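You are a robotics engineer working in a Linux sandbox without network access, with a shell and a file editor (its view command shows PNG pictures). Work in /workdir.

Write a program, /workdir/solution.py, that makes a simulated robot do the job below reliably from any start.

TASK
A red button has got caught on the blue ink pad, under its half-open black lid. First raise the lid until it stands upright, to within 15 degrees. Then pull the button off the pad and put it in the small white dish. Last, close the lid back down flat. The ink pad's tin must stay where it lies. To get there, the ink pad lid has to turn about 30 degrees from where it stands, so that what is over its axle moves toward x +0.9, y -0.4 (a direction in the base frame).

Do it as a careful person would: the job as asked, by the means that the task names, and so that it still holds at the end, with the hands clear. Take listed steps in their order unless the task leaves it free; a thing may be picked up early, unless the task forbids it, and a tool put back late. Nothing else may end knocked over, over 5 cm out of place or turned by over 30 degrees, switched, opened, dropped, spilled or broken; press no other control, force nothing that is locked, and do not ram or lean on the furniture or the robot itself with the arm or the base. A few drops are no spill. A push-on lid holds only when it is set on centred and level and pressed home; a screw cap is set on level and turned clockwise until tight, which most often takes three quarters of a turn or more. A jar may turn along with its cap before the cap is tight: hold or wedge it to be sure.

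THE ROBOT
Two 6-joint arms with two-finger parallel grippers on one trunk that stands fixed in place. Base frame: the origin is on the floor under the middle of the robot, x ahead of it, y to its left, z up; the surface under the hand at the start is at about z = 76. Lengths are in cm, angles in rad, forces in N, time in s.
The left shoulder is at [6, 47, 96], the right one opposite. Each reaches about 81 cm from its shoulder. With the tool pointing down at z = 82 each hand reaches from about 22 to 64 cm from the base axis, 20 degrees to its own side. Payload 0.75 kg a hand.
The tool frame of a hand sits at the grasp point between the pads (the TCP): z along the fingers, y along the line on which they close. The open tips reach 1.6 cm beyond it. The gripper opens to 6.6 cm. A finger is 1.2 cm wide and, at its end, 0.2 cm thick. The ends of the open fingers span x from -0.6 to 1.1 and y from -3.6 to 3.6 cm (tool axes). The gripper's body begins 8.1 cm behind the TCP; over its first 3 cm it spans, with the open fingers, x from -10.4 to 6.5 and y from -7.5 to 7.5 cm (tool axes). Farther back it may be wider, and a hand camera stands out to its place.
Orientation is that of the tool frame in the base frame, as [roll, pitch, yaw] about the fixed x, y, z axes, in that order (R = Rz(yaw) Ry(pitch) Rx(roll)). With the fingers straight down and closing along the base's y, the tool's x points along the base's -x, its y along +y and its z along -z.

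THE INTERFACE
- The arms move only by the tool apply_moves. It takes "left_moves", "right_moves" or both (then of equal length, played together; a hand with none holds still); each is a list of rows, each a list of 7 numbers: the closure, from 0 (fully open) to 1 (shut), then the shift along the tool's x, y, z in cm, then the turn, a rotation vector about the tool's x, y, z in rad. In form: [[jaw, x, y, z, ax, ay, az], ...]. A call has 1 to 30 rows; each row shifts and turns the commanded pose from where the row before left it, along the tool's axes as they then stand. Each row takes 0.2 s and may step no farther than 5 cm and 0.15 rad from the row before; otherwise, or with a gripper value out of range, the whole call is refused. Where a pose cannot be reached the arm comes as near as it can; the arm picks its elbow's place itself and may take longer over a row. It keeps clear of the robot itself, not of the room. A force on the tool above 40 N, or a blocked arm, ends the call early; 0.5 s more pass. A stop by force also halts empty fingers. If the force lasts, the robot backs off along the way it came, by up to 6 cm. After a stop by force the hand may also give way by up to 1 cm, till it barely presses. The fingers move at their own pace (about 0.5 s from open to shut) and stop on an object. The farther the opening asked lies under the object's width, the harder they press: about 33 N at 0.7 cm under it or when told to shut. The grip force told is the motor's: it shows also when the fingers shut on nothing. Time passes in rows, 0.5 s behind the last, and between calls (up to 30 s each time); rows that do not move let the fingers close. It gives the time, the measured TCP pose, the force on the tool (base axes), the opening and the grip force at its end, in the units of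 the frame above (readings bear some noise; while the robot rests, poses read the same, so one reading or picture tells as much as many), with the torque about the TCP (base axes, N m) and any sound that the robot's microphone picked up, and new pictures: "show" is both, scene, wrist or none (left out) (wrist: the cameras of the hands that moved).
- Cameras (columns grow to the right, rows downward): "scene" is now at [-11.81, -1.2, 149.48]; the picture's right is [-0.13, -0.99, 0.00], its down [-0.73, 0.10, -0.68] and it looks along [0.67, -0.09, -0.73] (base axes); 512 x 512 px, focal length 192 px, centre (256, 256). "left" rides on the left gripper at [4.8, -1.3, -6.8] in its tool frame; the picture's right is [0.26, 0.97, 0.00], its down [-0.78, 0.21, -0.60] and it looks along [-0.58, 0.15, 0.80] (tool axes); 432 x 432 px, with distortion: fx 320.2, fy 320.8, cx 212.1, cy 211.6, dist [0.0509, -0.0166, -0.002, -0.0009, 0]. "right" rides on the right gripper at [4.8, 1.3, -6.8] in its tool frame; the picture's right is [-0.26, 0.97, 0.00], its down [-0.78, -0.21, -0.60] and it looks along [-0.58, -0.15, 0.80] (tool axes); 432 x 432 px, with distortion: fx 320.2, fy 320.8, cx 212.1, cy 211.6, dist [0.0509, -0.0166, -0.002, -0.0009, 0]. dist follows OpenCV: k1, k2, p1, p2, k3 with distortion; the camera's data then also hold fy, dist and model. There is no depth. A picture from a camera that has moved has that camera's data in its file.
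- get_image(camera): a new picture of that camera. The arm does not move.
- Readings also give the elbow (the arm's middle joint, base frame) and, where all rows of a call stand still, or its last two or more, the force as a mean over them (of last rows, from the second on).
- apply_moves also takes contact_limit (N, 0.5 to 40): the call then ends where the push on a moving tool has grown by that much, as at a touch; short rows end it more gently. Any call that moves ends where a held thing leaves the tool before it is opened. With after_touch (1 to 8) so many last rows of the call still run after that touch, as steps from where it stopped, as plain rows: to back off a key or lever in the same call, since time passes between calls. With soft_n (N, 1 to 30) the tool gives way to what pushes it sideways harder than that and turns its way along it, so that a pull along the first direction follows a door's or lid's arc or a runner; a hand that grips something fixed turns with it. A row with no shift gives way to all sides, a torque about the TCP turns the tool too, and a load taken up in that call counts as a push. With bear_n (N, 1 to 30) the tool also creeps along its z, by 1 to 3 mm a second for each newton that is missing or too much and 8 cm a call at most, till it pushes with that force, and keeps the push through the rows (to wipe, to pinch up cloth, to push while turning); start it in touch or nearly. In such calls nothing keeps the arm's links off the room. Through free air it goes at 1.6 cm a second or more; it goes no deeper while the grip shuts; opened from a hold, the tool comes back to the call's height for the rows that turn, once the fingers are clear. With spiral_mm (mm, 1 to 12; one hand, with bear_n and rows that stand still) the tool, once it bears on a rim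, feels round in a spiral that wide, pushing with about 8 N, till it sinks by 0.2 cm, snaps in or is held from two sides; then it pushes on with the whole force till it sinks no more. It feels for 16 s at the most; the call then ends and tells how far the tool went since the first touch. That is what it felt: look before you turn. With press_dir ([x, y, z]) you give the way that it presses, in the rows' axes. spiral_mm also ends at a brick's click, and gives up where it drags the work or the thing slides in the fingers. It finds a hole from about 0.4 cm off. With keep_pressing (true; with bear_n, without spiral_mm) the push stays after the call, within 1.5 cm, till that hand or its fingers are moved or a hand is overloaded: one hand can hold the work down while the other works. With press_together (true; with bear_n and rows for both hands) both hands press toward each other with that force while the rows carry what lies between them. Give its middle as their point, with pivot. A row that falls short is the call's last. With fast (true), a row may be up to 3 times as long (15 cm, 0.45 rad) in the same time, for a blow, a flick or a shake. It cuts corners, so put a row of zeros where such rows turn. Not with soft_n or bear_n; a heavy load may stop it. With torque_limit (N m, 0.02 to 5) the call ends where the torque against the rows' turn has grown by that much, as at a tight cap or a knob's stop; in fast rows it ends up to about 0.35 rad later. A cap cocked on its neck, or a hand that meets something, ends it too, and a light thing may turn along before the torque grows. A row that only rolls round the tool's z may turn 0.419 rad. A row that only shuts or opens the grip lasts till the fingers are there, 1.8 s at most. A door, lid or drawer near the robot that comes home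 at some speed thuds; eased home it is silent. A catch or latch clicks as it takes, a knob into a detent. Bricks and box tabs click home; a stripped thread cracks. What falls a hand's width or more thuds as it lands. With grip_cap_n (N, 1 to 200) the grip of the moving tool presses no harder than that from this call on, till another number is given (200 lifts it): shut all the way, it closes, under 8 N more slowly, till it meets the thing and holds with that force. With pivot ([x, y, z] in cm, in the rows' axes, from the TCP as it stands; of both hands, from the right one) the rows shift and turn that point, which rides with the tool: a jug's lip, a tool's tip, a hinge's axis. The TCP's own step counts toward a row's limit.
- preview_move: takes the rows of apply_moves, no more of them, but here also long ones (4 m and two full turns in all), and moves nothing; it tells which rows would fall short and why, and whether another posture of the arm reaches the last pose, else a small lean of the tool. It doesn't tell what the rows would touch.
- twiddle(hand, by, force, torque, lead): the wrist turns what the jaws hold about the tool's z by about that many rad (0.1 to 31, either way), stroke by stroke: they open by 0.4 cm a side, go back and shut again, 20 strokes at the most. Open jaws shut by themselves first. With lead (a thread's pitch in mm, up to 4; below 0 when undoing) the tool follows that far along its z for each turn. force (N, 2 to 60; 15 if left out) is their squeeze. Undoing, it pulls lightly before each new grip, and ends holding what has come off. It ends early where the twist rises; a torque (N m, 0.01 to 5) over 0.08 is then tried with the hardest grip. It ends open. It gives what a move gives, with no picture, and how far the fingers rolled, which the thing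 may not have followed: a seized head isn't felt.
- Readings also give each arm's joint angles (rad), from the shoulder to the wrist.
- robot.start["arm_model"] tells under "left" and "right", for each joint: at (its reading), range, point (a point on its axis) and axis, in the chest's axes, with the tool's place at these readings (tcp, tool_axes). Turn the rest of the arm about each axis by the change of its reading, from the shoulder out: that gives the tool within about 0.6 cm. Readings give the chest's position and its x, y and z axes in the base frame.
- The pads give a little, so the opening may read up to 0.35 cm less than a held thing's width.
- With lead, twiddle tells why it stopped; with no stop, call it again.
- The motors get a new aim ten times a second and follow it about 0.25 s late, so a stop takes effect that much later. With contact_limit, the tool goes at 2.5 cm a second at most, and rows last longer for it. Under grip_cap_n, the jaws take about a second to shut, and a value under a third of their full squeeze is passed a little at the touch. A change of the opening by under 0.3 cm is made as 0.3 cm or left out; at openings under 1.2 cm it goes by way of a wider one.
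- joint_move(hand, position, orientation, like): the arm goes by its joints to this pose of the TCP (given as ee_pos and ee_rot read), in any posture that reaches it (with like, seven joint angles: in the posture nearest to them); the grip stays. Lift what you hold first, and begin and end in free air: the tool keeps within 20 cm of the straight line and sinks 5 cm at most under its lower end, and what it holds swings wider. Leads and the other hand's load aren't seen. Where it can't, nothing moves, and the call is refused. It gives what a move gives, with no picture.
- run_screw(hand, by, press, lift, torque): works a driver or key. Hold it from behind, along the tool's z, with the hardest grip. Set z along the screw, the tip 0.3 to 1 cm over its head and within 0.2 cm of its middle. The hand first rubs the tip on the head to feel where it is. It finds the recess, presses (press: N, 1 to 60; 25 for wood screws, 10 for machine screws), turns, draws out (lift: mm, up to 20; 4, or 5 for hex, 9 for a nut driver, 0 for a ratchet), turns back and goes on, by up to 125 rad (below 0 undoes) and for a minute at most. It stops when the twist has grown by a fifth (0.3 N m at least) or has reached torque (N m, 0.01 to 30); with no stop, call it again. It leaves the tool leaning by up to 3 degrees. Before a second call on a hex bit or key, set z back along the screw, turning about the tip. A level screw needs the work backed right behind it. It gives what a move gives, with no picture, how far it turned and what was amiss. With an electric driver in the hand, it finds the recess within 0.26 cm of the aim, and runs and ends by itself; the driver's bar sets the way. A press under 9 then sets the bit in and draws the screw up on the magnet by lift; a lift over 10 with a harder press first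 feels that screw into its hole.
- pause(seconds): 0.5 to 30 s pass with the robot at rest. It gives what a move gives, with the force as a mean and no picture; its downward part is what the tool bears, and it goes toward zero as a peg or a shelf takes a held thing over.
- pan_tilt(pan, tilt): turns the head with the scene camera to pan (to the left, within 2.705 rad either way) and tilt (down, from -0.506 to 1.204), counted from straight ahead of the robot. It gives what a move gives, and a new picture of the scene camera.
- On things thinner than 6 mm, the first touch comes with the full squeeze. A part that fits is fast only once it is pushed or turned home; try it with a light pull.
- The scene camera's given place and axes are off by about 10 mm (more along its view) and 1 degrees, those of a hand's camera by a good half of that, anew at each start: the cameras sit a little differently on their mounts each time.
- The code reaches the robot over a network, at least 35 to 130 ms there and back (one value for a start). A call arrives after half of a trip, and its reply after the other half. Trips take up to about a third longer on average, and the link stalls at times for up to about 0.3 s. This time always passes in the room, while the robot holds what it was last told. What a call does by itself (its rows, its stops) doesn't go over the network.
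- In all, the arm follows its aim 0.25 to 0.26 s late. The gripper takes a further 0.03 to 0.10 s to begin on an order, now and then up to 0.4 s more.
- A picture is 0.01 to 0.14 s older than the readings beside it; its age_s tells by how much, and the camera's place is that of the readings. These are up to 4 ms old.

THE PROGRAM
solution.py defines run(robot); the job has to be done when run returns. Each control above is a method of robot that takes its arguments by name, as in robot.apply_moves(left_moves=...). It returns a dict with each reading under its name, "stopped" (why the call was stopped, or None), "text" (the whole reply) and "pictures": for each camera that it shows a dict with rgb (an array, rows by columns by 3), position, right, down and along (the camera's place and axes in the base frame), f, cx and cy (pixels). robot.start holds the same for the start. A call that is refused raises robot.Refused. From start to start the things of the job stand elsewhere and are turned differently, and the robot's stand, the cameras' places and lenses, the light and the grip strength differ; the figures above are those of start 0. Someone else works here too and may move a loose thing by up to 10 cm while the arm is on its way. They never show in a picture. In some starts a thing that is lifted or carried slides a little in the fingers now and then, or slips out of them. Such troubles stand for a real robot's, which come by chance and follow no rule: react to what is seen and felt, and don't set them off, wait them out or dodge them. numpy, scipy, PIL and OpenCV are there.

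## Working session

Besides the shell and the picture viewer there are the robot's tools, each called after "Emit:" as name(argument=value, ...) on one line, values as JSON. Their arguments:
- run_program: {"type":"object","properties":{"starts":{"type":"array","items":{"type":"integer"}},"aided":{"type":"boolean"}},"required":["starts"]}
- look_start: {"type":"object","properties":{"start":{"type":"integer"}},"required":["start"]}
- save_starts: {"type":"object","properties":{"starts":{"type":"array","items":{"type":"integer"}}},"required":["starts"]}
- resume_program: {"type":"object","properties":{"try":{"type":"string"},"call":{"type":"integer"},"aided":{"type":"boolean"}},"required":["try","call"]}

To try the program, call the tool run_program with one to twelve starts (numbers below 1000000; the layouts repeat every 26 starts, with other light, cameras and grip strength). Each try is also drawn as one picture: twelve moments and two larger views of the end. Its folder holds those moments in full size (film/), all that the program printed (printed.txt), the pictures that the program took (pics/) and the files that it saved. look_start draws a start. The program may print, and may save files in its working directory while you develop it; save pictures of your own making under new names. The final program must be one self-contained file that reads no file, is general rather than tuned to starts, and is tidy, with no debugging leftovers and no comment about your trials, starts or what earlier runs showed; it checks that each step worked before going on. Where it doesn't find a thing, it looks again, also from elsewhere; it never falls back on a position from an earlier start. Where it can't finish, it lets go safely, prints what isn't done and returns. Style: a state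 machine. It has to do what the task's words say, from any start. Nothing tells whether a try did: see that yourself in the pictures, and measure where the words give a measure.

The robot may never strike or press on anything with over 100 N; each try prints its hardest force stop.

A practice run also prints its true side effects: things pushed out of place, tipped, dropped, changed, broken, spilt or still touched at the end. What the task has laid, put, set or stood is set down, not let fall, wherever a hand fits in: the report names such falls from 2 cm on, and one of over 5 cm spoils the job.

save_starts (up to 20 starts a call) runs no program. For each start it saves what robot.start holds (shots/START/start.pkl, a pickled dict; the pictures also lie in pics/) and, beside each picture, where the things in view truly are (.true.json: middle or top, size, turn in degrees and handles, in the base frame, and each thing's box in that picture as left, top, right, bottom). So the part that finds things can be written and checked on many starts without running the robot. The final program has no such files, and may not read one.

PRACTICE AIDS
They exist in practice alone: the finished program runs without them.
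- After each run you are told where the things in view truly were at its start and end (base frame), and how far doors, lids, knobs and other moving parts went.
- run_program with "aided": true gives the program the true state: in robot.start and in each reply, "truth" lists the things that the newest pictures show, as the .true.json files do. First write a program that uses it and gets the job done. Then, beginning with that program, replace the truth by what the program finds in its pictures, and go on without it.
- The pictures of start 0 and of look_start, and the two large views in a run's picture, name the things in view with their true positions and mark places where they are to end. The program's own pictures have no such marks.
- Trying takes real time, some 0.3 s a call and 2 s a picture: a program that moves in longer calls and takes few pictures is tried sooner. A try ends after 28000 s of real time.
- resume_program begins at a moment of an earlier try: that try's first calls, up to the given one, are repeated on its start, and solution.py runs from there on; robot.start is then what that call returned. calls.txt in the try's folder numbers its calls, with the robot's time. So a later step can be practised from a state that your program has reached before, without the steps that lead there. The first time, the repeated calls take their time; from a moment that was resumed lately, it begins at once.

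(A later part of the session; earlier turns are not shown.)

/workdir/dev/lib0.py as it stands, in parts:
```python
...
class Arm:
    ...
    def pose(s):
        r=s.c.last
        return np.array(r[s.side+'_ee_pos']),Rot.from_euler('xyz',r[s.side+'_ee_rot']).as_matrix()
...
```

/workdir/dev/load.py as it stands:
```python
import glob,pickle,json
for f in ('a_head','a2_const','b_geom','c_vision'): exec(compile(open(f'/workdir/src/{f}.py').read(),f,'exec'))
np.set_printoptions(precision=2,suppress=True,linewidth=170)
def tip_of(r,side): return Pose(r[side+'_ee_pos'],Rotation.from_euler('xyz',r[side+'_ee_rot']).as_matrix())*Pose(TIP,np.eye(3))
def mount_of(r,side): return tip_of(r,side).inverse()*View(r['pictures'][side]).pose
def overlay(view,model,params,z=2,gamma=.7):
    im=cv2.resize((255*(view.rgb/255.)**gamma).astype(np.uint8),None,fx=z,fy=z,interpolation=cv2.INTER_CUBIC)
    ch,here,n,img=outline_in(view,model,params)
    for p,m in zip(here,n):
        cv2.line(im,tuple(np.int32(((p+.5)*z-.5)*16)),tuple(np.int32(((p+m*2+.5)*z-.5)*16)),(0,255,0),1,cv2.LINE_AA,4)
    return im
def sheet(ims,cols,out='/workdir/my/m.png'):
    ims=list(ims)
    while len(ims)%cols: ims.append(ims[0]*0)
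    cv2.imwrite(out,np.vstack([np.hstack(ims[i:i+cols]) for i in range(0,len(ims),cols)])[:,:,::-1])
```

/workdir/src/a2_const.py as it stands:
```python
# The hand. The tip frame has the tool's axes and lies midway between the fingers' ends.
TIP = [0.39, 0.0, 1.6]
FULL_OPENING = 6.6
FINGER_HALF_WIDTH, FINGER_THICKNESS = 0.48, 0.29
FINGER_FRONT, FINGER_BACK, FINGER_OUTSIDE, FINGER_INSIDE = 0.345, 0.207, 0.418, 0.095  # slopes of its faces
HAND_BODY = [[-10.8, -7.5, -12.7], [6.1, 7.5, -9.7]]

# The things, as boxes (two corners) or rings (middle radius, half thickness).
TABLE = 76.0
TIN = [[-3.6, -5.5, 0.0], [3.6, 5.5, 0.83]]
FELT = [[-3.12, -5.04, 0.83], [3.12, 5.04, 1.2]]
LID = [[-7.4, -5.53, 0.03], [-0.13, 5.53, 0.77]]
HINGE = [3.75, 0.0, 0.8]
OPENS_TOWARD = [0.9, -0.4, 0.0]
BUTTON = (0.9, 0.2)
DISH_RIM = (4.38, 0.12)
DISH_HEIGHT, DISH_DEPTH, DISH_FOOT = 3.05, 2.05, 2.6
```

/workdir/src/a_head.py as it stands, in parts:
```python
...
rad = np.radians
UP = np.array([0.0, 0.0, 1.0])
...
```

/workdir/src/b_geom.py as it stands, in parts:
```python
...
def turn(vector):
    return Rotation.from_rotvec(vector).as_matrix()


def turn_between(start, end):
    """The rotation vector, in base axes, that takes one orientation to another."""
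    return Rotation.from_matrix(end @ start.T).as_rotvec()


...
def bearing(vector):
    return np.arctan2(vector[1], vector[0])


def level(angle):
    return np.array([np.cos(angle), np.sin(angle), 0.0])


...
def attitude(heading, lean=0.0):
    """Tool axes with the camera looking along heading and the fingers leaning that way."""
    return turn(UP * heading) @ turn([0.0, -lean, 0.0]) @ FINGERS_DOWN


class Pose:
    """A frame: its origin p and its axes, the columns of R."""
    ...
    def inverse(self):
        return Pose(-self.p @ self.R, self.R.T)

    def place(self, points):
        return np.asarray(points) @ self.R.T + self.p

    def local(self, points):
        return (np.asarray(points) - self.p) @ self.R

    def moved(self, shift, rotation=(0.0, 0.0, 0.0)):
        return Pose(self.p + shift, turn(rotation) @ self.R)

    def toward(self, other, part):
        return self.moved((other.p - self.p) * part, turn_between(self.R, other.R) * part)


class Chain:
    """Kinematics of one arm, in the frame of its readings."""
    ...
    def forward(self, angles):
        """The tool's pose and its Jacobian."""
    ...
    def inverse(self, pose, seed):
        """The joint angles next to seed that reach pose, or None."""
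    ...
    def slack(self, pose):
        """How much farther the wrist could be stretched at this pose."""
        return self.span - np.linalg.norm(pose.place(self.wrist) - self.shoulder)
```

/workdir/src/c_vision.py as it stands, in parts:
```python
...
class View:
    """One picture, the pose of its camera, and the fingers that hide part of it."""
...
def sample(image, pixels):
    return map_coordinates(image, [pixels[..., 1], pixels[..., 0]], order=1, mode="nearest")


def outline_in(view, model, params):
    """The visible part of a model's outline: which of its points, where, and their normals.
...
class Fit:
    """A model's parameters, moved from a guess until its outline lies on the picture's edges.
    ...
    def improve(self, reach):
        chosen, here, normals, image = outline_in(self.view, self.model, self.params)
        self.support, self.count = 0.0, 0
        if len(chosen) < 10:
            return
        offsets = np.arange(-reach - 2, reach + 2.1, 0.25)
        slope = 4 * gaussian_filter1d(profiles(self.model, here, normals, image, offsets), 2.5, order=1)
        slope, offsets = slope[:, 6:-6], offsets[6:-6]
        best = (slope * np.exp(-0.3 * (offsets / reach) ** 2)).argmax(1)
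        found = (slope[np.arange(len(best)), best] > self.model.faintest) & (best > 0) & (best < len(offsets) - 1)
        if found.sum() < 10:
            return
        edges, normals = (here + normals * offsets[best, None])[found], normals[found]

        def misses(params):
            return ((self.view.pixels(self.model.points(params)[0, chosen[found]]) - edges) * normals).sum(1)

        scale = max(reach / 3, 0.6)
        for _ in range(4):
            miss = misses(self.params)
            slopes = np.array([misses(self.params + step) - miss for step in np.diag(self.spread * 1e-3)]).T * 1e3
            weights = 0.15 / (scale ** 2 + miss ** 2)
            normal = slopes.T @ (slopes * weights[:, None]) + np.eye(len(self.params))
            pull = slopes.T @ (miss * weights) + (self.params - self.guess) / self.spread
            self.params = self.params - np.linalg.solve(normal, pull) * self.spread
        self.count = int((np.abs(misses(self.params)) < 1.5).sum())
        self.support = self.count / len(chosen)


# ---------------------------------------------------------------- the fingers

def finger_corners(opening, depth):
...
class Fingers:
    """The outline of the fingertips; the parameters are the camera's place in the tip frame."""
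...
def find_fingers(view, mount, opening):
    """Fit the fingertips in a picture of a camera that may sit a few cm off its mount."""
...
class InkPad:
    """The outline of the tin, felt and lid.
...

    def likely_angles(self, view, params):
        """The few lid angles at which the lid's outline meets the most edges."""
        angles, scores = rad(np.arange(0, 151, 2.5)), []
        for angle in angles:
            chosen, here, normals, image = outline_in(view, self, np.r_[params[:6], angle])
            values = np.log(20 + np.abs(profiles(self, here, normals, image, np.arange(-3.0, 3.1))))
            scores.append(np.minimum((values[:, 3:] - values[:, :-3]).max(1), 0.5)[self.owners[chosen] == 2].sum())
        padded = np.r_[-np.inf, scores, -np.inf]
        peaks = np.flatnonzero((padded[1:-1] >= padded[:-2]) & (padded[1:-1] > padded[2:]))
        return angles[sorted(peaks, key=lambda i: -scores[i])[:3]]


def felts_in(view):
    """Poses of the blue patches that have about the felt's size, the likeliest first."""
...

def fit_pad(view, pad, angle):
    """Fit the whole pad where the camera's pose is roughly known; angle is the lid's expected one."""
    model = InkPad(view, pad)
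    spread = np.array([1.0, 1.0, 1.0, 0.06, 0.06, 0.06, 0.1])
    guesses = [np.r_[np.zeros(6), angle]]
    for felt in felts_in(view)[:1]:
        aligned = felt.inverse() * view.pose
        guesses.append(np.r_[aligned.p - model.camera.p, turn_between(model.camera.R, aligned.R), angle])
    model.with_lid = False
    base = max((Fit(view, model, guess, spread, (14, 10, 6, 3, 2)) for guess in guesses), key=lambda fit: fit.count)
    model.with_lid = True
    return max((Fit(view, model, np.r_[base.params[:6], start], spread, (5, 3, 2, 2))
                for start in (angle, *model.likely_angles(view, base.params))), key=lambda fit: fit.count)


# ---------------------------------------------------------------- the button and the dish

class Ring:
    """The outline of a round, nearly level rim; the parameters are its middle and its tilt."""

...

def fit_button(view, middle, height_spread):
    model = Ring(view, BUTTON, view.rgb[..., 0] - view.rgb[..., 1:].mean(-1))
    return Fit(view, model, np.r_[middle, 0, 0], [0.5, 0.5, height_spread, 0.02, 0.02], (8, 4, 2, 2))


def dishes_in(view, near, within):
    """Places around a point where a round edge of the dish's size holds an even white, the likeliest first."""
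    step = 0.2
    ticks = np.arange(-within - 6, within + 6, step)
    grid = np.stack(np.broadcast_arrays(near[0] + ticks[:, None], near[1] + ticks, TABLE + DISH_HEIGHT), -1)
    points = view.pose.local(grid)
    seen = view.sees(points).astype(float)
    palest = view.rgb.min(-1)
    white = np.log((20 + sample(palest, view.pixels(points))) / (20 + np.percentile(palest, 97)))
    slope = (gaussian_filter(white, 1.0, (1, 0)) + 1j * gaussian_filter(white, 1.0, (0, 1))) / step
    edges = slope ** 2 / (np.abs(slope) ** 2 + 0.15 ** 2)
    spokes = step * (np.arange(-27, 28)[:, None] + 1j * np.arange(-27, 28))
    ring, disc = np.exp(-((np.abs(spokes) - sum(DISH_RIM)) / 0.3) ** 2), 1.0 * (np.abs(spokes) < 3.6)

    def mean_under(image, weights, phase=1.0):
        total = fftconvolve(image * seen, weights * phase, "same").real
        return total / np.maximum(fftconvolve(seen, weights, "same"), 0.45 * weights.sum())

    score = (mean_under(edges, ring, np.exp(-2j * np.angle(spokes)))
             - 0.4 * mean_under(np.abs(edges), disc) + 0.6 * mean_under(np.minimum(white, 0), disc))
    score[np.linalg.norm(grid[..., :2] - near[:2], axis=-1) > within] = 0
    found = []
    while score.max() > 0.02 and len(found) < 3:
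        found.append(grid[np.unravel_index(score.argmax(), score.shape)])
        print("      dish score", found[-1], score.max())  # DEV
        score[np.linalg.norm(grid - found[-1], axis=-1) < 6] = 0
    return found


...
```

View /workdir/my/m.png

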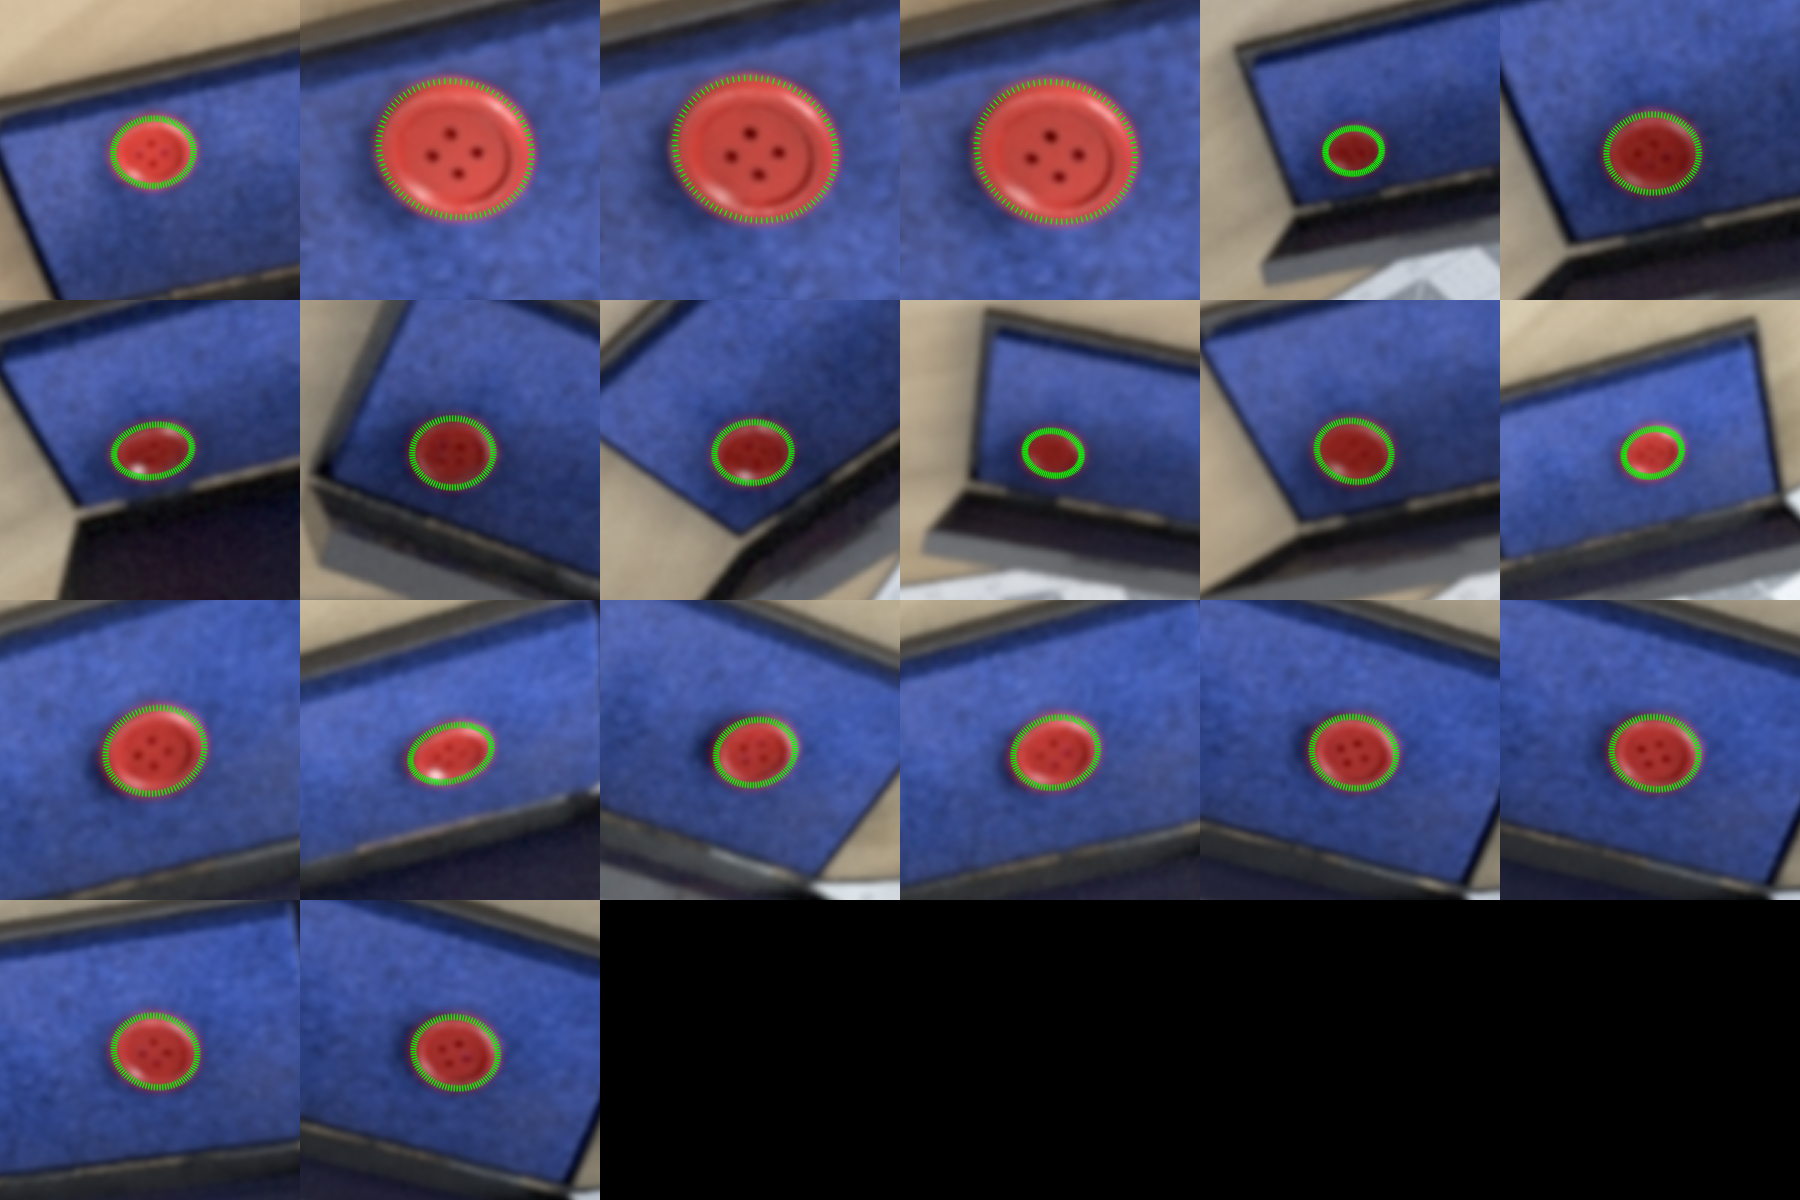

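```bash
cd /workdir && python3 - <<'E'
s=open('src/c_vision.py').read()
i=s.index('def fit_pad');j=s.index('# ---------------------------------------------------------------- the button and the dish')
s=s[:i]+'''def fit_pad(view, pad, angle):
    """Fit the whole pad where the camera's pose is roughly known; angle is the lid's expected one."""
    model = InkPad(view, pad)
    spread = np.array([1.0, 1.0, 1.0, 0.06, 0.06, 0.06, 0.1])
    guesses = [np.r_[np.zeros(6), angle]]
    for felt in felts_in(view)[:1]:
        aligned = felt.inverse() * view.pose
        guesses.append(np.r_[aligned.p - model.camera.p, turn_between(model.camera.R, aligned.R), max(angle, 1.0)])
    reaches = (14, 10, 6, 3, 2)
    shut = Fit(view, model, np.zeros(7), spread, (20, *reaches))
    model.with_lid = False
    base = max([shut] + [Fit(view, model, guess, spread, reaches) for guess in guesses], key=lambda fit: fit.count)
    model.with_lid = True
    fits = [Fit(view, model, np.r_[base.params[:6], start], spread, (5, 3, 2, 2))
            for start in (angle, *model.likely_angles(view, base.params))]
    return max([shut] + fits, key=lambda fit: fit.count * fit.support)


'''+s[j:]
open('src/c_vision.py','w').write(s)
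s=open('src/a2_const.py').read().replace('BUTTON = (0.9, 0.2)','BUTTON = (0.895, 0.2)').replace('3.05, 2.05, 2.6','3.1, 2.1, 2.6');open('src/a2_const.py','w').write(s)
E
cat > dev/t_shut.py <<'E'
exec(open('/workdir/dev/load.py').read())
L=pickle.load(open('runs/005_start0/log.pkl','rb'));ims=[]
P=Pose([40.5,-10,76],turn(UP*rad(-25)));side='right';M=None
for i,(t,x) in enumerate(L[1:]):
    m=mount_of(x,side)
    if M is None: f=find_fingers(View(x['pictures'][side]),m,x[side+'_gripper_width']);M=Pose(f.params,m.R)
    if t not in('v2','v3','v4','up'):continue
    v=View(x['pictures'][side],tip_of(x,side)*M);v.fingers=Fingers(v,M,x[side+'_gripper_width'])
    for a in (0,90):
        F=fit_pad(v,P,rad(a));print(t,a,round(F.support,2),F.count,F.params[:3],np.degrees(F.params[3:]))
    ims.append(overlay(v,F.model,F.params,1))
sheet(ims,3)
E
python3 dev/t_shut.py; python3 - <<'E'
import pickle,numpy as np
r=pickle.load(open('/workdir/shots/0/start.pkl','rb'))
print(r['arm_model']['right']['range'],r['arm_model']['right']['point']);print([k for k in r])
L=pickle.load(open('/workdir/runs/005_start0/log.pkl','rb'));print(L[-1][1]['text'][:1500]); print([k for k in L[-1][1]])
E
grep -n "get_image" dev/*.py | head
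```

```text
v2 0 0.99 298 [-1.01  0.18  0.06] [ 2.6  -1.19  1.31 59.63]
v2 90 0.99 298 [-1.01  0.18  0.06] [ 2.6  -1.19  1.31 59.63]
v3 0 0.99 297 [-0.84  0.1   0.1 ] [ 2.62 -1.16  1.38 59.78]
v3 90 0.99 297 [-0.84  0.09  0.11] [ 2.63 -1.14  1.39 59.79]
v2 0 0.91 274 [-1.15  0.09  0.01] [ 2.81 -1.52  1.37 82.45]
v2 90 0.91 274 [-1.15  0.09  0.01] [ 2.81 -1.52  1.37 82.45]
v3 0 0.89 267 [-0.97  0.22  0.03] [ 2.39 -1.49  1.25 89.39]
v3 90 0.89 267 [-0.96  0.22  0.04] [ 2.4  -1.46  1.25 89.4 ]
v4 0 0.91 229 [-0.79  0.11  0.01] [ 2.52 -1.46  1.31 89.5 ]
v4 90 0.91 230 [-0.78  0.11  0.01] [ 2.52 -1.44  1.31 89.52]
up 0 0.98 118 [-0.66  0.99 -0.06] [ 2.52 -1.44  0.48  1.12]
up 90 0.98 118 [-0.66  0.99 -0.06] [ 2.52 -1.44  0.48  1.12]
v3 0 0.54 123 [-1.42  0.27 -0.04] [ 3.08 -3.27  0.71 35.23]
v3 90 0.54 123 [-1.42  0.27 -0.04] [ 3.08 -3.27  0.71 35.23]
v2 0 0.55 82 [-0.75  0.13  0.24] [ 2.56 -0.54  0.45 -0.29]
v2 90 0.43 103 [-1.57 -0.04  0.33] [ 2.83 -2.15  0.64 35.29]
[[-3.05433, 3.05433], [-1.81514, 1.22173], [0.0, 0.0], [0.03491, 3.10669], [-3.05433, 3.05433], [-1.8326, 2.19911], [-3.05433, 3.05433]] [[6.0, -47.0, -4.81], [6.0, -47.0, 0.0], [6.0, -47.0, 0.0], [11.44, -40.59, 29.41], [23.98, -25.8, 34.3], [30.25, -18.41, 36.75], [30.2, -18.51, 26.28]]
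['stopped', 'text', 'time_s', 'left_ee_pos', 'left_ee_rot', 'left_ft_force', 'left_ft_torque', 'left_gripper_width', 'left_finger_force', 'left_joint angles', 'left_elbow', 'right_ee_pos', 'right_ee_rot', 'right_ft_force', 'right_ft_torque', 'right_gripper_width', 'right_finger_force', 'right_joint angles', 'right_elbow', 'chest position', 'chest axes', 'head pan, tilt', 'pictures', 'arm_model']
time_s: 58.6
left_ee_pos: [29.92, 27.98, 103.99]
left_ee_rot: [-3.135, -0.007, -3.142]
left_ft_force: [3.1, -1.8, -0.4]
left_mean force: [2.13, -1.63, -0.71]
left_ft_torque: [0.02, -0.03, 0.04]
left_gripper_width: 6.59
left_finger_force: 0.3
left_joint angles: [0.665, -0.173, 0.0, 1.831, 0.01, 1.485, 0.663]
left_elbow: [6.62, 46.6, 126.58]
right_ee_pos: [31.37, -6.1, 88.37]
right_ee_rot: [-3.104, -0.002, 2.703]
right_ft_force: [-0.8, -2.3, -9.7]
right_mean force: [-1.14, -2.1, -8.54]
right_ft_torque: [0.32, -0.21, 0.06]
right_gripper_width: 6.59
right_finger_force: 0.1
right_joint angles: [1.018, 0.548, 0.0, 1.37, -0.002, 1.264, 1.454]
right_elbow: [16.91, -29.42, 118.49]
right joints allow a turn about the tool's z of: [1.571, -4.363]
chest position: [-0.02, -0.0, 96.01]
chest axes: [[1.0, 0.0, 0.0], [0.0, 1.0, 0.0], [0.0, 0.0, 1.0]]
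head pan, tilt: [-0.134, 0.826]
['stopped', 'text', 'time_s', 'left_ee_pos', 'left_ee_rot', 'left_ft_force', 'left_mean force', 'left_ft_torque', 'left_gripper_width', 'left_finger_force', 'left_joint angles', 'left_elbow', 'right_ee_pos', 'right_ee_rot', 'right_ft_force', 'right_mean force', 'right_ft_torque', 'right_gripper_width', 'right_finger_force', 'right_joint angles', 'right_elbow', "right joints allow a turn about the tool's z of", 'chest position', 'chest axes', 'head pan, tilt', 'truth', 'pictures']
```

View /workdir/my/m.png

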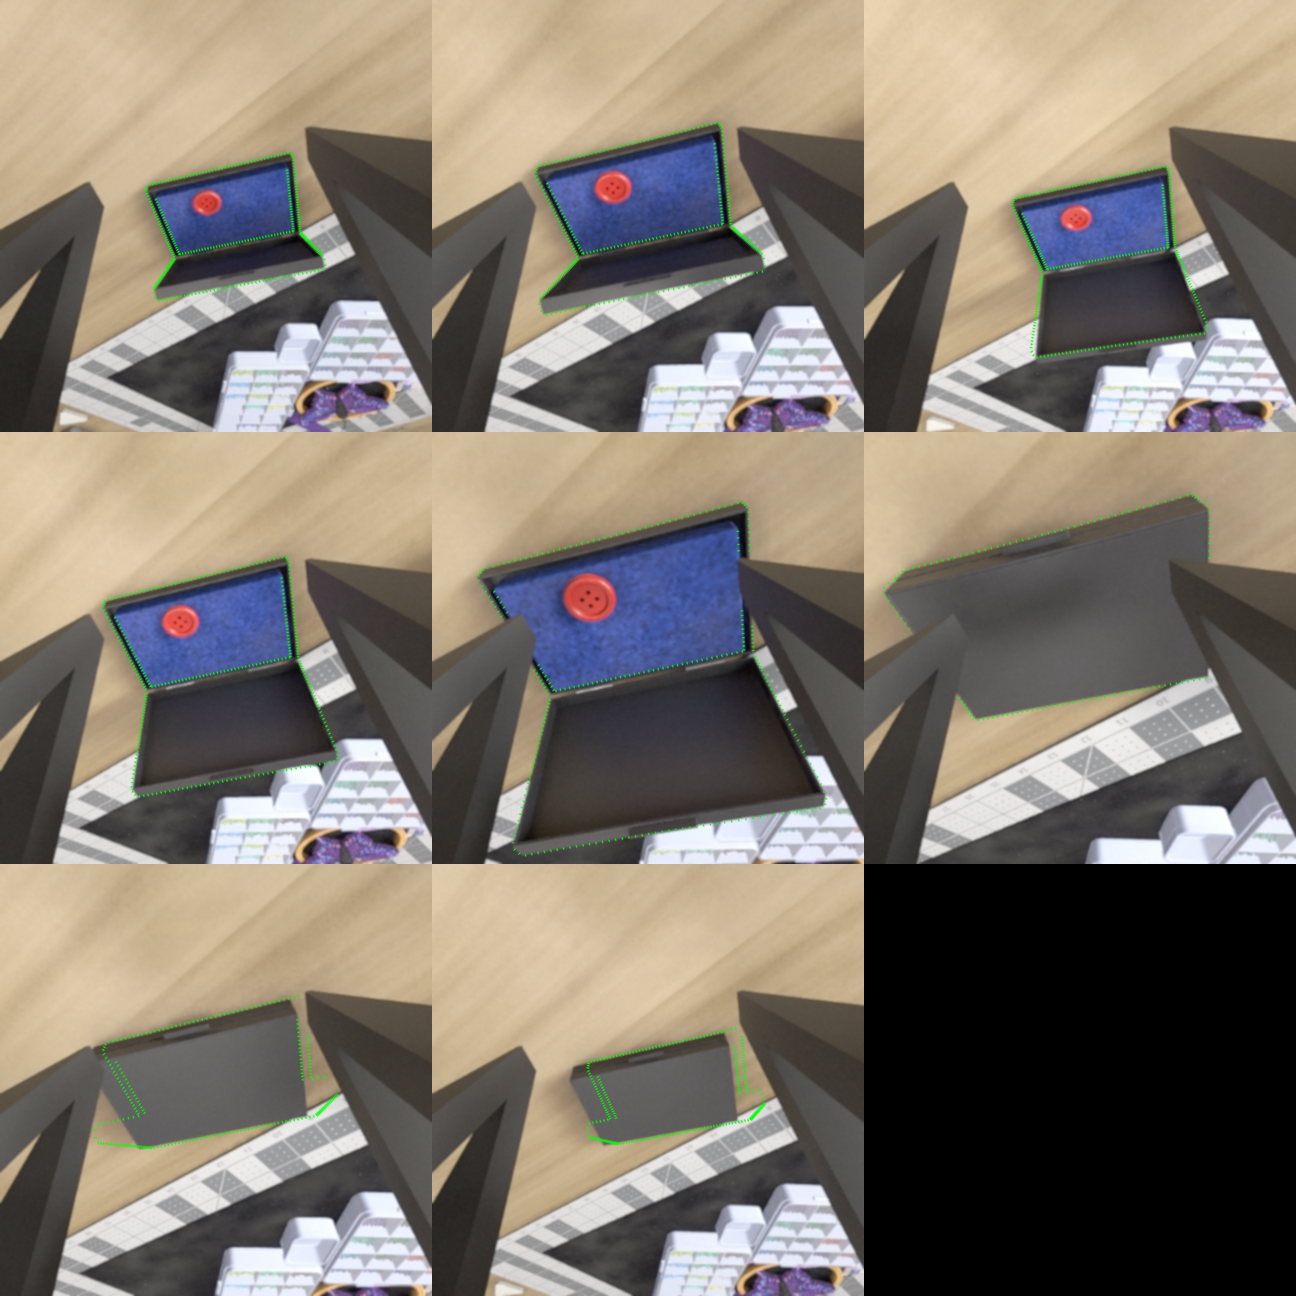

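```bash
cd /workdir && cat > dev/t_shut2.py <<'E'
exec(open('/workdir/dev/load.py').read())
L=pickle.load(open('runs/005_start0/log.pkl','rb'));ims=[]
P=Pose([40.5,-10,76],turn(UP*rad(-25)));side='right'
x=L[1][1];m=mount_of(x,side);f=find_fingers(View(x['pictures'][side]),m,x[side+'_gripper_width']);M=Pose(f.params,m.R)
for t,x in L[-2:]:
    v=View(x['pictures'][side],tip_of(x,side)*M);v.fingers=Fingers(v,M,x[side+'_gripper_width'])
    model=InkPad(v,P);F=Fit(v,model,np.zeros(7),[1,1,1,.06,.06,.06,.1],())
    ims.append(overlay(v,model,F.params,1))
    for r in (20,14,10,6,3,2):
        F.improve(r);print(r,F.params[:3],np.degrees(F.params[3:]),F.support)
        if r in(20,2):ims.append(overlay(v,model,F.params,1))
sheet(ims,3)
E
python3 dev/t_shut2.py
```

```text
20 [-0.29  0.11  0.15] [ 0.89  0.23 -0.33 -0.33] 0.4838709677419355
14 [-0.34  0.24  0.14] [ 1.2   0.1  -0.09 -0.41] 0.52
10 [-0.41  0.3   0.14] [ 1.44 -0.11 -0.07 -0.62] 0.5384615384615384
6 [-0.46  0.36  0.25] [ 1.8  -0.1  -0.03 -0.62] 0.5714285714285714
3 [-0.53  0.32  0.2 ] [ 2.15 -0.38  0.07 -1.04] 0.6
2 [-0.59  0.32  0.13] [ 2.31 -0.64  0.16 -1.08] 0.5985401459854015
20 [-0.21  0.04  0.05] [ 0.77  0.31 -0.53 -0.26] 0.40625
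14 [-0.25  0.12 -0.03] [ 0.97  0.09 -0.47 -0.43] 0.44696969696969696
10 [-0.38  0.14 -0.  ] [ 0.76 -0.1  -0.31 -0.63] 0.4701492537313433
6 [-0.52  0.2   0.09] [ 0.9  -0.27 -0.33 -0.9 ] 0.5413533834586466
3 [-0.59  0.15  0.29] [ 1.47 -0.16 -0.27 -0.85] 0.5514705882352942
2 [-0.67  0.03  0.19] [ 1.88 -0.46 -0.07 -1.3 ] 0.5571428571428572
```

View /workdir/my/m.png

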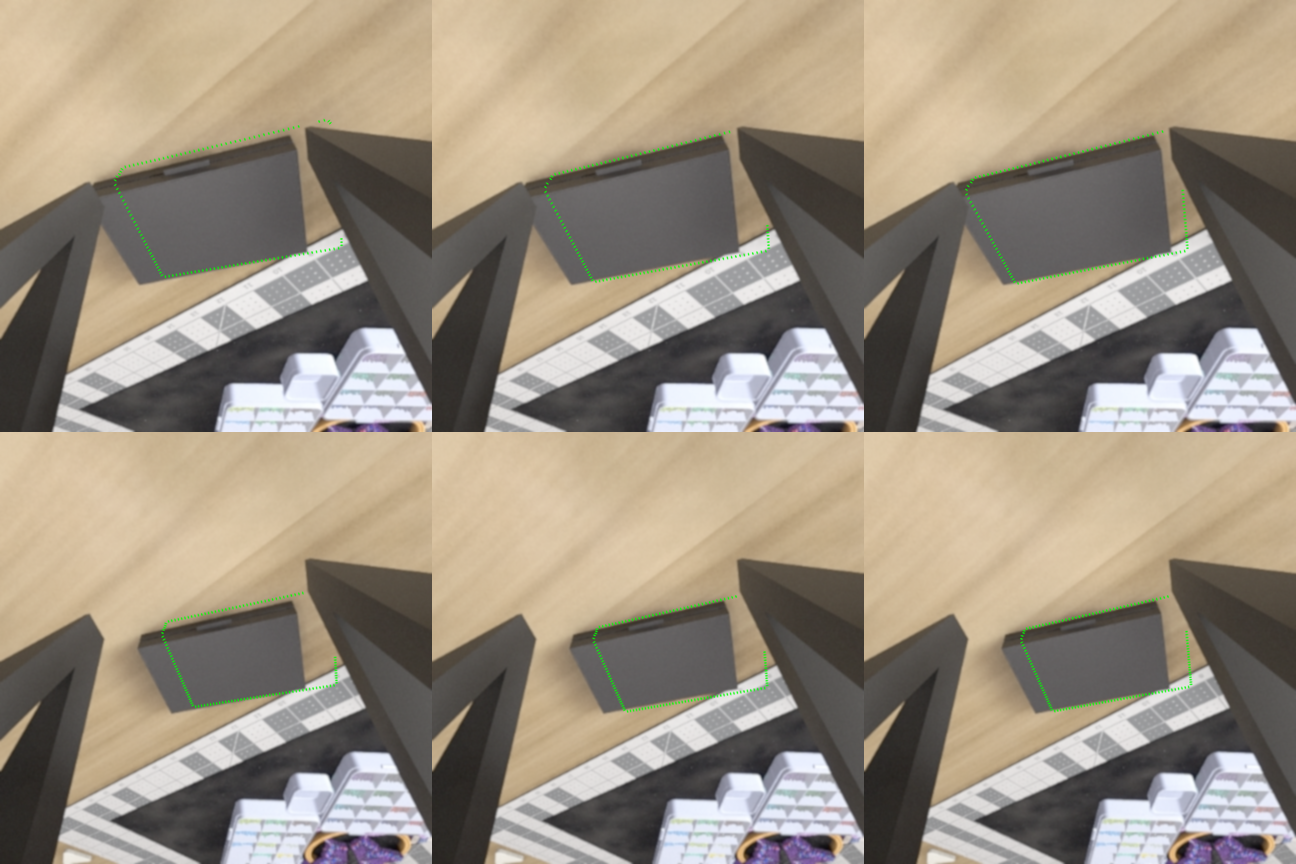

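```bash
cd /workdir && python3 - <<'E'
s=open('src/c_vision.py').read()
s=s.replace('''    def likely_angles(self, view, params):''','''    def slid_into_place(self, view, angle):
        """Parameters that slide the outline across the picture to where it parts dark from bright best."""
        params = np.r_[np.zeros(6), angle]
        chosen, here, normals, image = outline_in(view, self, params)
        ticks = np.arange(-60.0, 61, 4)
        slides = np.stack(np.meshgrid(ticks, ticks), -1).reshape(-1, 1, 2)
        inside, outside = (np.log(20 + sample(self.images[0], (here + k * normals)[image == 0] + slides))
                           for k in (-4, 4))
        slide = slides[np.clip(outside - inside, -0.4, 0.4).sum(1).argmax(), 0]
        params[:3] = -self.camera.R[:, :2] @ (slide / view.focal) * self.camera.local(np.zeros(3))[2]
        return params

    def likely_angles(self, view, params):''')
i=s.index('def fit_pad');j=s.index('# ---------------------------------------------------------------- the button and the dish')
s=s[:i]+'''def fit_pad(view, pad, angle):
    """Fit the whole pad where the camera's pose is roughly known; angle is the lid's expected one."""
    model = InkPad(view, pad)
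    spread, reaches = np.array([1.0, 1.0, 1.0, 0.06, 0.06, 0.06, 0.1]), (14, 10, 6, 3, 2)
    fits = [Fit(view, model, model.slid_into_place(view, start), spread, reaches) for start in {0.0, angle}]
    guesses = [np.r_[np.zeros(6), max(angle, 1.0)]]
    for felt in felts_in(view)[:1]:
        aligned = felt.inverse() * view.pose
        guesses.append(np.r_[aligned.p - model.camera.p, turn_between(model.camera.R, aligned.R), max(angle, 1.0)])
    model.with_lid = False
    base = max(fits + [Fit(view, model, guess, spread, reaches) for guess in guesses], key=Fit.merit)
    model.with_lid = True
    fits += [Fit(view, model, np.r_[base.params[:6], start], spread, (5, 3, 2, 2))
             for start in model.likely_angles(view, base.params)]
    return max(fits, key=Fit.merit)


'''+s[j:]
s=s.replace('''        self.support = self.count / len(chosen)
''','''        self.support = self.count / len(chosen)

    def merit(self):
        return self.count * self.support ** 2
''')
i=s.index('def fit_button');j=s.index('def dishes_in')
s=s[:i]+'''def fit_button(view, middle):
    model = Ring(view, BUTTON, view.rgb[..., 0] - view.rgb[..., 1:].mean(-1))
    return Fit(view, model, np.r_[middle, 0, 0], [1.0, 1.0, 1.0, 0.04, 0.04], (10, 6, 3, 2, 2))


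'''+s[j:]
open('src/c_vision.py','w').write(s)
E
python3 dev/t_shut.py
cat > src/d_hand.py <<'E'


# ---------------------------------------------------------------- the arms

class Trouble(Exception):
    """A step did not go as planned."""


class Friction:
    """How far each joint rests from its aim: a middle, less a half width against its last way."""

    def __init__(self):
        self.values = np.column_stack([LAG_MIDDLE, LAG_HALF_WIDTH])
        self.doubt = np.array([np.diag([2 * drift, 0.2 * half]) ** 2 for drift, half in zip(LAG_DRIFT, LAG_HALF_WIDTH)])

    def lag(self, ways):
        return self.values[:, 0] - self.values[:, 1] * ways

    def learn(self, ways, lags, swing):
        """Take in the lags read after a move that turned some joint by swing."""
        self.doubt[:, 0, 0] += (np.array(LAG_DRIFT) * (0.4 + 5 * swing)) ** 2
        for joint in np.flatnonzero(ways):
            row, doubt = np.array([1.0, -ways[joint]]), self.doubt[joint]
            gain = doubt @ row / (row @ doubt @ row + 1.5e-3 ** 2)
            self.values[joint] += gain * (lags[joint] - row @ self.values[joint])
            doubt -= np.outer(gain, row @ doubt)


class Hand:
    """One arm, steered by the pose of its fingertips: the reading, righted by what its camera saw."""

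    def __init__(self, robot, side):
        start = robot.start
        self.robot, self.side = robot, side
        self.chain = Chain(start["arm_model"][side], Pose(start["chest position"], np.transpose(start["chest axes"])))
        self.friction, self.righting = Friction(), Pose(np.zeros(3), np.eye(3))
        self.note(start)
        self.aim, self.closure = self.reading, 0.0
        self.mount = self.tip.inverse() * View(start["pictures"][side]).pose
        self.home = Pose(np.multiply(PARKING, [1, np.sign(self.chain.shoulder[1]), 1]), attitude(0.0, rad(-15)))

    def note(self, reply):
        axes = Rotation.from_euler("xyz", reply[f"{self.side}_ee_rot"]).as_matrix()
        self.reading = Pose(reply[f"{self.side}_ee_pos"], axes)
        self.opening = reply[f"{self.side}_gripper_width"]
        rough = np.array(reply[f"{self.side}_joint angles"])[self.chain.joints]
        exact = self.chain.inverse(self.reading, rough)
        self.angles = rough if exact is None else exact

    @property
    def tip(self):
        return Pose(self.reading.place(TIP) + self.righting.p, self.righting.R @ self.reading.R)

    def right_to(self, tip):
        """Take this as the fingertips' true pose."""
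        self.righting = Pose(tip.p - self.reading.place(TIP), tip.R @ self.reading.R.T)

    def reading_at(self, tip):
        axes = self.righting.R.T @ tip.R
        return Pose(tip.p - self.righting.p - axes @ TIP, axes)

    def holds_button(self):
        return self.closure == 1.0 and 0.6 < self.opening / (2 * sum(BUTTON)) < 1.2

    def heading(self):
        return bearing(np.cross(self.tip.R[:, 1], UP))

    def outward(self, point):
        return bearing(point - self.chain.shoulder)

    def reaches(self, tip):
        return self.chain.slack(self.reading_at(tip)) > RESERVE

    def leaned_into_reach(self, tip):
        """This pose, with the fingers leaning away from the shoulder as far as it takes."""
        axis = np.cross(level(self.outward(tip.p)), UP)
        for lean in rad(np.arange(0, 61, 2)):
            if self.reaches(tip.moved(0.0, axis * lean)):
                break
        return tip.moved(0.0, axis * lean)

    def look(self):
        reply = self.robot.get_image(camera=self.side)
        view = View(reply["pictures"][self.side], self.tip * self.mount)
        view.fingers = Fingers(view, self.mount, self.opening)
        return view

    def rows_to(self, angles):
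        """The rows that take the commanded pose to that of these joint angles."""
        goal, rows = self.chain.forward(angles)[0], []
        start, change = self.aim, self.aim.inverse() * goal
        count = int(1 + max(np.linalg.norm(change.p) / 4.9, np.linalg.norm(turn_between(np.eye(3), change.R)) / 0.145))
        for part in np.arange(1, count + 1) / count:
            aim = start.toward(goal, part)
            step, self.aim = self.aim.inverse() * aim, aim
            rows.append([self.closure, *step.p.tolist(), *turn_between(np.eye(3), step.R).tolist()])
        return rows

    def play(self, rows, **options):
        for first in range(0, len(rows), 30):
            reply = self.robot.apply_moves(**{f"{self.side}_moves": rows[first:first + 30]}, **options)
            self.note(reply)
            if reply["stopped"]:
                self.aim = self.chain.forward(self.angles - self.friction.lag(0))[0]
                raise Trouble(f"the {self.side} hand was stopped: {reply['stopped']}")

    def follow(self, path):
        """Take the tip through these poses, a row each, aiming past them by the joints' friction."""
        course = [self.angles]
        for tip in path:
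            course.append(self.chain.inverse(self.reading_at(tip), course[-1]))
            if course[-1] is None:
                raise Trouble(f"the {self.side} hand can't reach {tip.p.round(1)}")
        rows, run = [], np.zeros(6)
        for before, after in zip(course, course[1:]):
            run = np.where((after - before) * run >= 0, run, 0.0) + after - before
            ways = np.sign(run) * (np.abs(run) > LEAST_TURN)
            aimed = after - self.friction.lag(ways)
            rows += self.rows_to(aimed)
        self.play(rows + [[self.closure] + [0.0] * 6])
        self.friction.learn(ways, self.angles - aimed, np.abs(course[-1] - course[0])[:5].max())
        print(f"        {self.side[0]} {len(rows):2d} at {self.tip.p} err {self.tip.p - path[-1].p} {np.degrees(turn_between(path[-1].R, self.tip.R)).round(1)} lag {np.rint((self.angles - aimed) * 1e3).astype(int)} ways {ways.astype(int)} open {self.opening}")  # DEV

    def move(self, goal, speed=BRISK):
        """Go straight to goal, starting and ending softly."""
        start = self.tip
        length = max(np.linalg.norm(goal.p - start.p), 20 * np.linalg.norm(turn_between(start.R, goal.R)))
        count = int(1 + np.pi / 2 * length / (speed * ROW_TIME))
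        self.follow([start.toward(goal, (1 - np.cos(np.pi * k / count)) / 2) for k in range(1, count + 1)])

    def settle(self, goal, within, speed=GENTLE):
        """Move to goal, and once or twice more if the tip came to rest farther off than within."""
        for _ in range(3):
            self.move(goal, speed)
            if np.linalg.norm(self.tip.p - goal.p) < within:
                break

    def travel(self, goal):
        """Go to goal over the top of everything."""
        start = self.tip
        if np.linalg.norm((goal.p - start.p)[:2]) > 3:
            if start.p[2] < OVERHEAD - 1:
                self.move(self.leaned_into_reach(Pose([*start.p[:2], OVERHEAD], start.R)))
            if goal.p[2] < OVERHEAD - 1:
                self.move(self.leaned_into_reach(Pose([*goal.p[:2], OVERHEAD], goal.R)))
        self.move(self.leaned_into_reach(goal))

    def set_opening(self, opening, rows=3):
        """Open or shut the fingers over some rows, the arm resting in the middle of its friction."""
        ease = self.rows_to(self.angles - self.friction.lag(0))
        closures = np.linspace(1 - self.opening / FULL_OPENING, 1 - opening / FULL_OPENING, rows + 1)[1:].clip(0, 1)
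        self.closure = float(closures[-1])
        self.play(ease + [[float(closure)] + [0.0] * 6 for closure in (*closures, self.closure)], grip_cap_n=GRIP_FORCE)
E
cat > src/a2_const.py <<'E'

# The hand. The tip frame has the tool's axes and lies midway between the fingers' ends.
TIP = [0.39, 0.0, 1.6]
FULL_OPENING = 6.6
FINGER_HALF_WIDTH, FINGER_THICKNESS = 0.48, 0.29
FINGER_FRONT, FINGER_BACK, FINGER_OUTSIDE, FINGER_INSIDE = 0.345, 0.207, 0.418, 0.095  # slopes of its faces
HAND_BODY = [[-10.8, -7.5, -12.7], [6.1, 7.5, -9.7]]
HAND_CAMERA = [[2.4, -3.5, -9.7], [6.4, 3.5, -7.4]]

# The arm. Friction leaves each joint this far from its aim.
LAG_MIDDLE = [0.0, 0.012, -0.004, 0.001, 0.006, 0.0]
LAG_HALF_WIDTH = [0.0035, 0.019, 0.009, 0.003, 0.0045, 0.004]
LAG_DRIFT = [0.0012, 0.004, 0.004, 0.0012, 0.0025, 0.0012]
LEAST_TURN = [0.0007, 0.0007, 0.0012, 0.002, 0.002, 0.003]
RESERVE = 1.8  # of the arm's stretch
ROW_TIME = 0.2
BRISK, STEADY, GENTLE = 18.0, 9.0, 3.0  # cm/s
GRIP_FORCE = 20.0

# The things, as boxes (two corners) or rings (middle radius, half thickness).
TABLE = 76.0
TIN = [[-3.6, -5.5, 0.0], [3.6, 5.5, 0.83]]
FELT = [[-3.12, -5.04, 0.83], [3.12, 5.04, 1.2]]
LID = [[-7.4, -5.53, 0.03], [-0.13, 5.53, 0.77]]
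HINGE = [3.75, 0.0, 0.8]
OPENS_TOWARD = [0.9, -0.4, 0.0]
BUTTON = (0.895, 0.2)
DISH_RIM = (4.38, 0.12)
DISH_HEIGHT, DISH_DEPTH, DISH_FOOT = 3.1, 2.1, 2.6

# Places of the fingertips.
PARKING = [26.0, 31.0, 97.0]
OVERHEAD = TABLE + 11.5
E
```

```text
v2 0 0.99 298 [-1.01  0.18  0.06] [ 2.6  -1.19  1.31 59.63]
v2 90 0.99 298 [-1.01  0.18  0.06] [ 2.6  -1.19  1.31 59.63]
v3 0 0.99 297 [-0.84  0.09  0.11] [ 2.63 -1.14  1.39 59.79]
v3 90 0.99 297 [-0.84  0.09  0.11] [ 2.63 -1.14  1.39 59.79]
v2 0 0.91 274 [-1.15  0.09  0.01] [ 2.81 -1.52  1.37 82.45]
v2 90 0.91 274 [-1.16  0.08  0.  ] [ 2.83 -1.53  1.39 82.44]
v3 0 0.89 267 [-0.96  0.22  0.04] [ 2.4  -1.46  1.25 89.4 ]
v3 90 0.89 267 [-0.97  0.26  0.03] [ 2.3  -1.48  1.19 89.31]
v4 0 0.91 230 [-0.78  0.11  0.01] [ 2.52 -1.44  1.31 89.52]
v4 90 0.91 230 [-0.78  0.11  0.01] [ 2.52 -1.44  1.31 89.52]
up 0 0.73 95 [-0.84  0.5   0.39] [ 2.65 -1.6   0.56 32.68]
up 90 0.73 95 [-0.84  0.5   0.39] [ 2.65 -1.6   0.56 32.68]
v3 0 0.98 139 [-0.75  1.19 -0.07] [ 2.35 -1.41  0.23  1.14]
v3 90 0.98 139 [-0.75  1.19 -0.07] [ 2.35 -1.41  0.23  1.14]
v2 0 0.99 154 [-0.89  1.34 -0.1 ] [ 2.2  -1.3   0.24  0.9 ]
v2 90 0.99 154 [-0.89  1.34 -0.1 ] [ 2.2  -1.3   0.24  0.9 ]
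```

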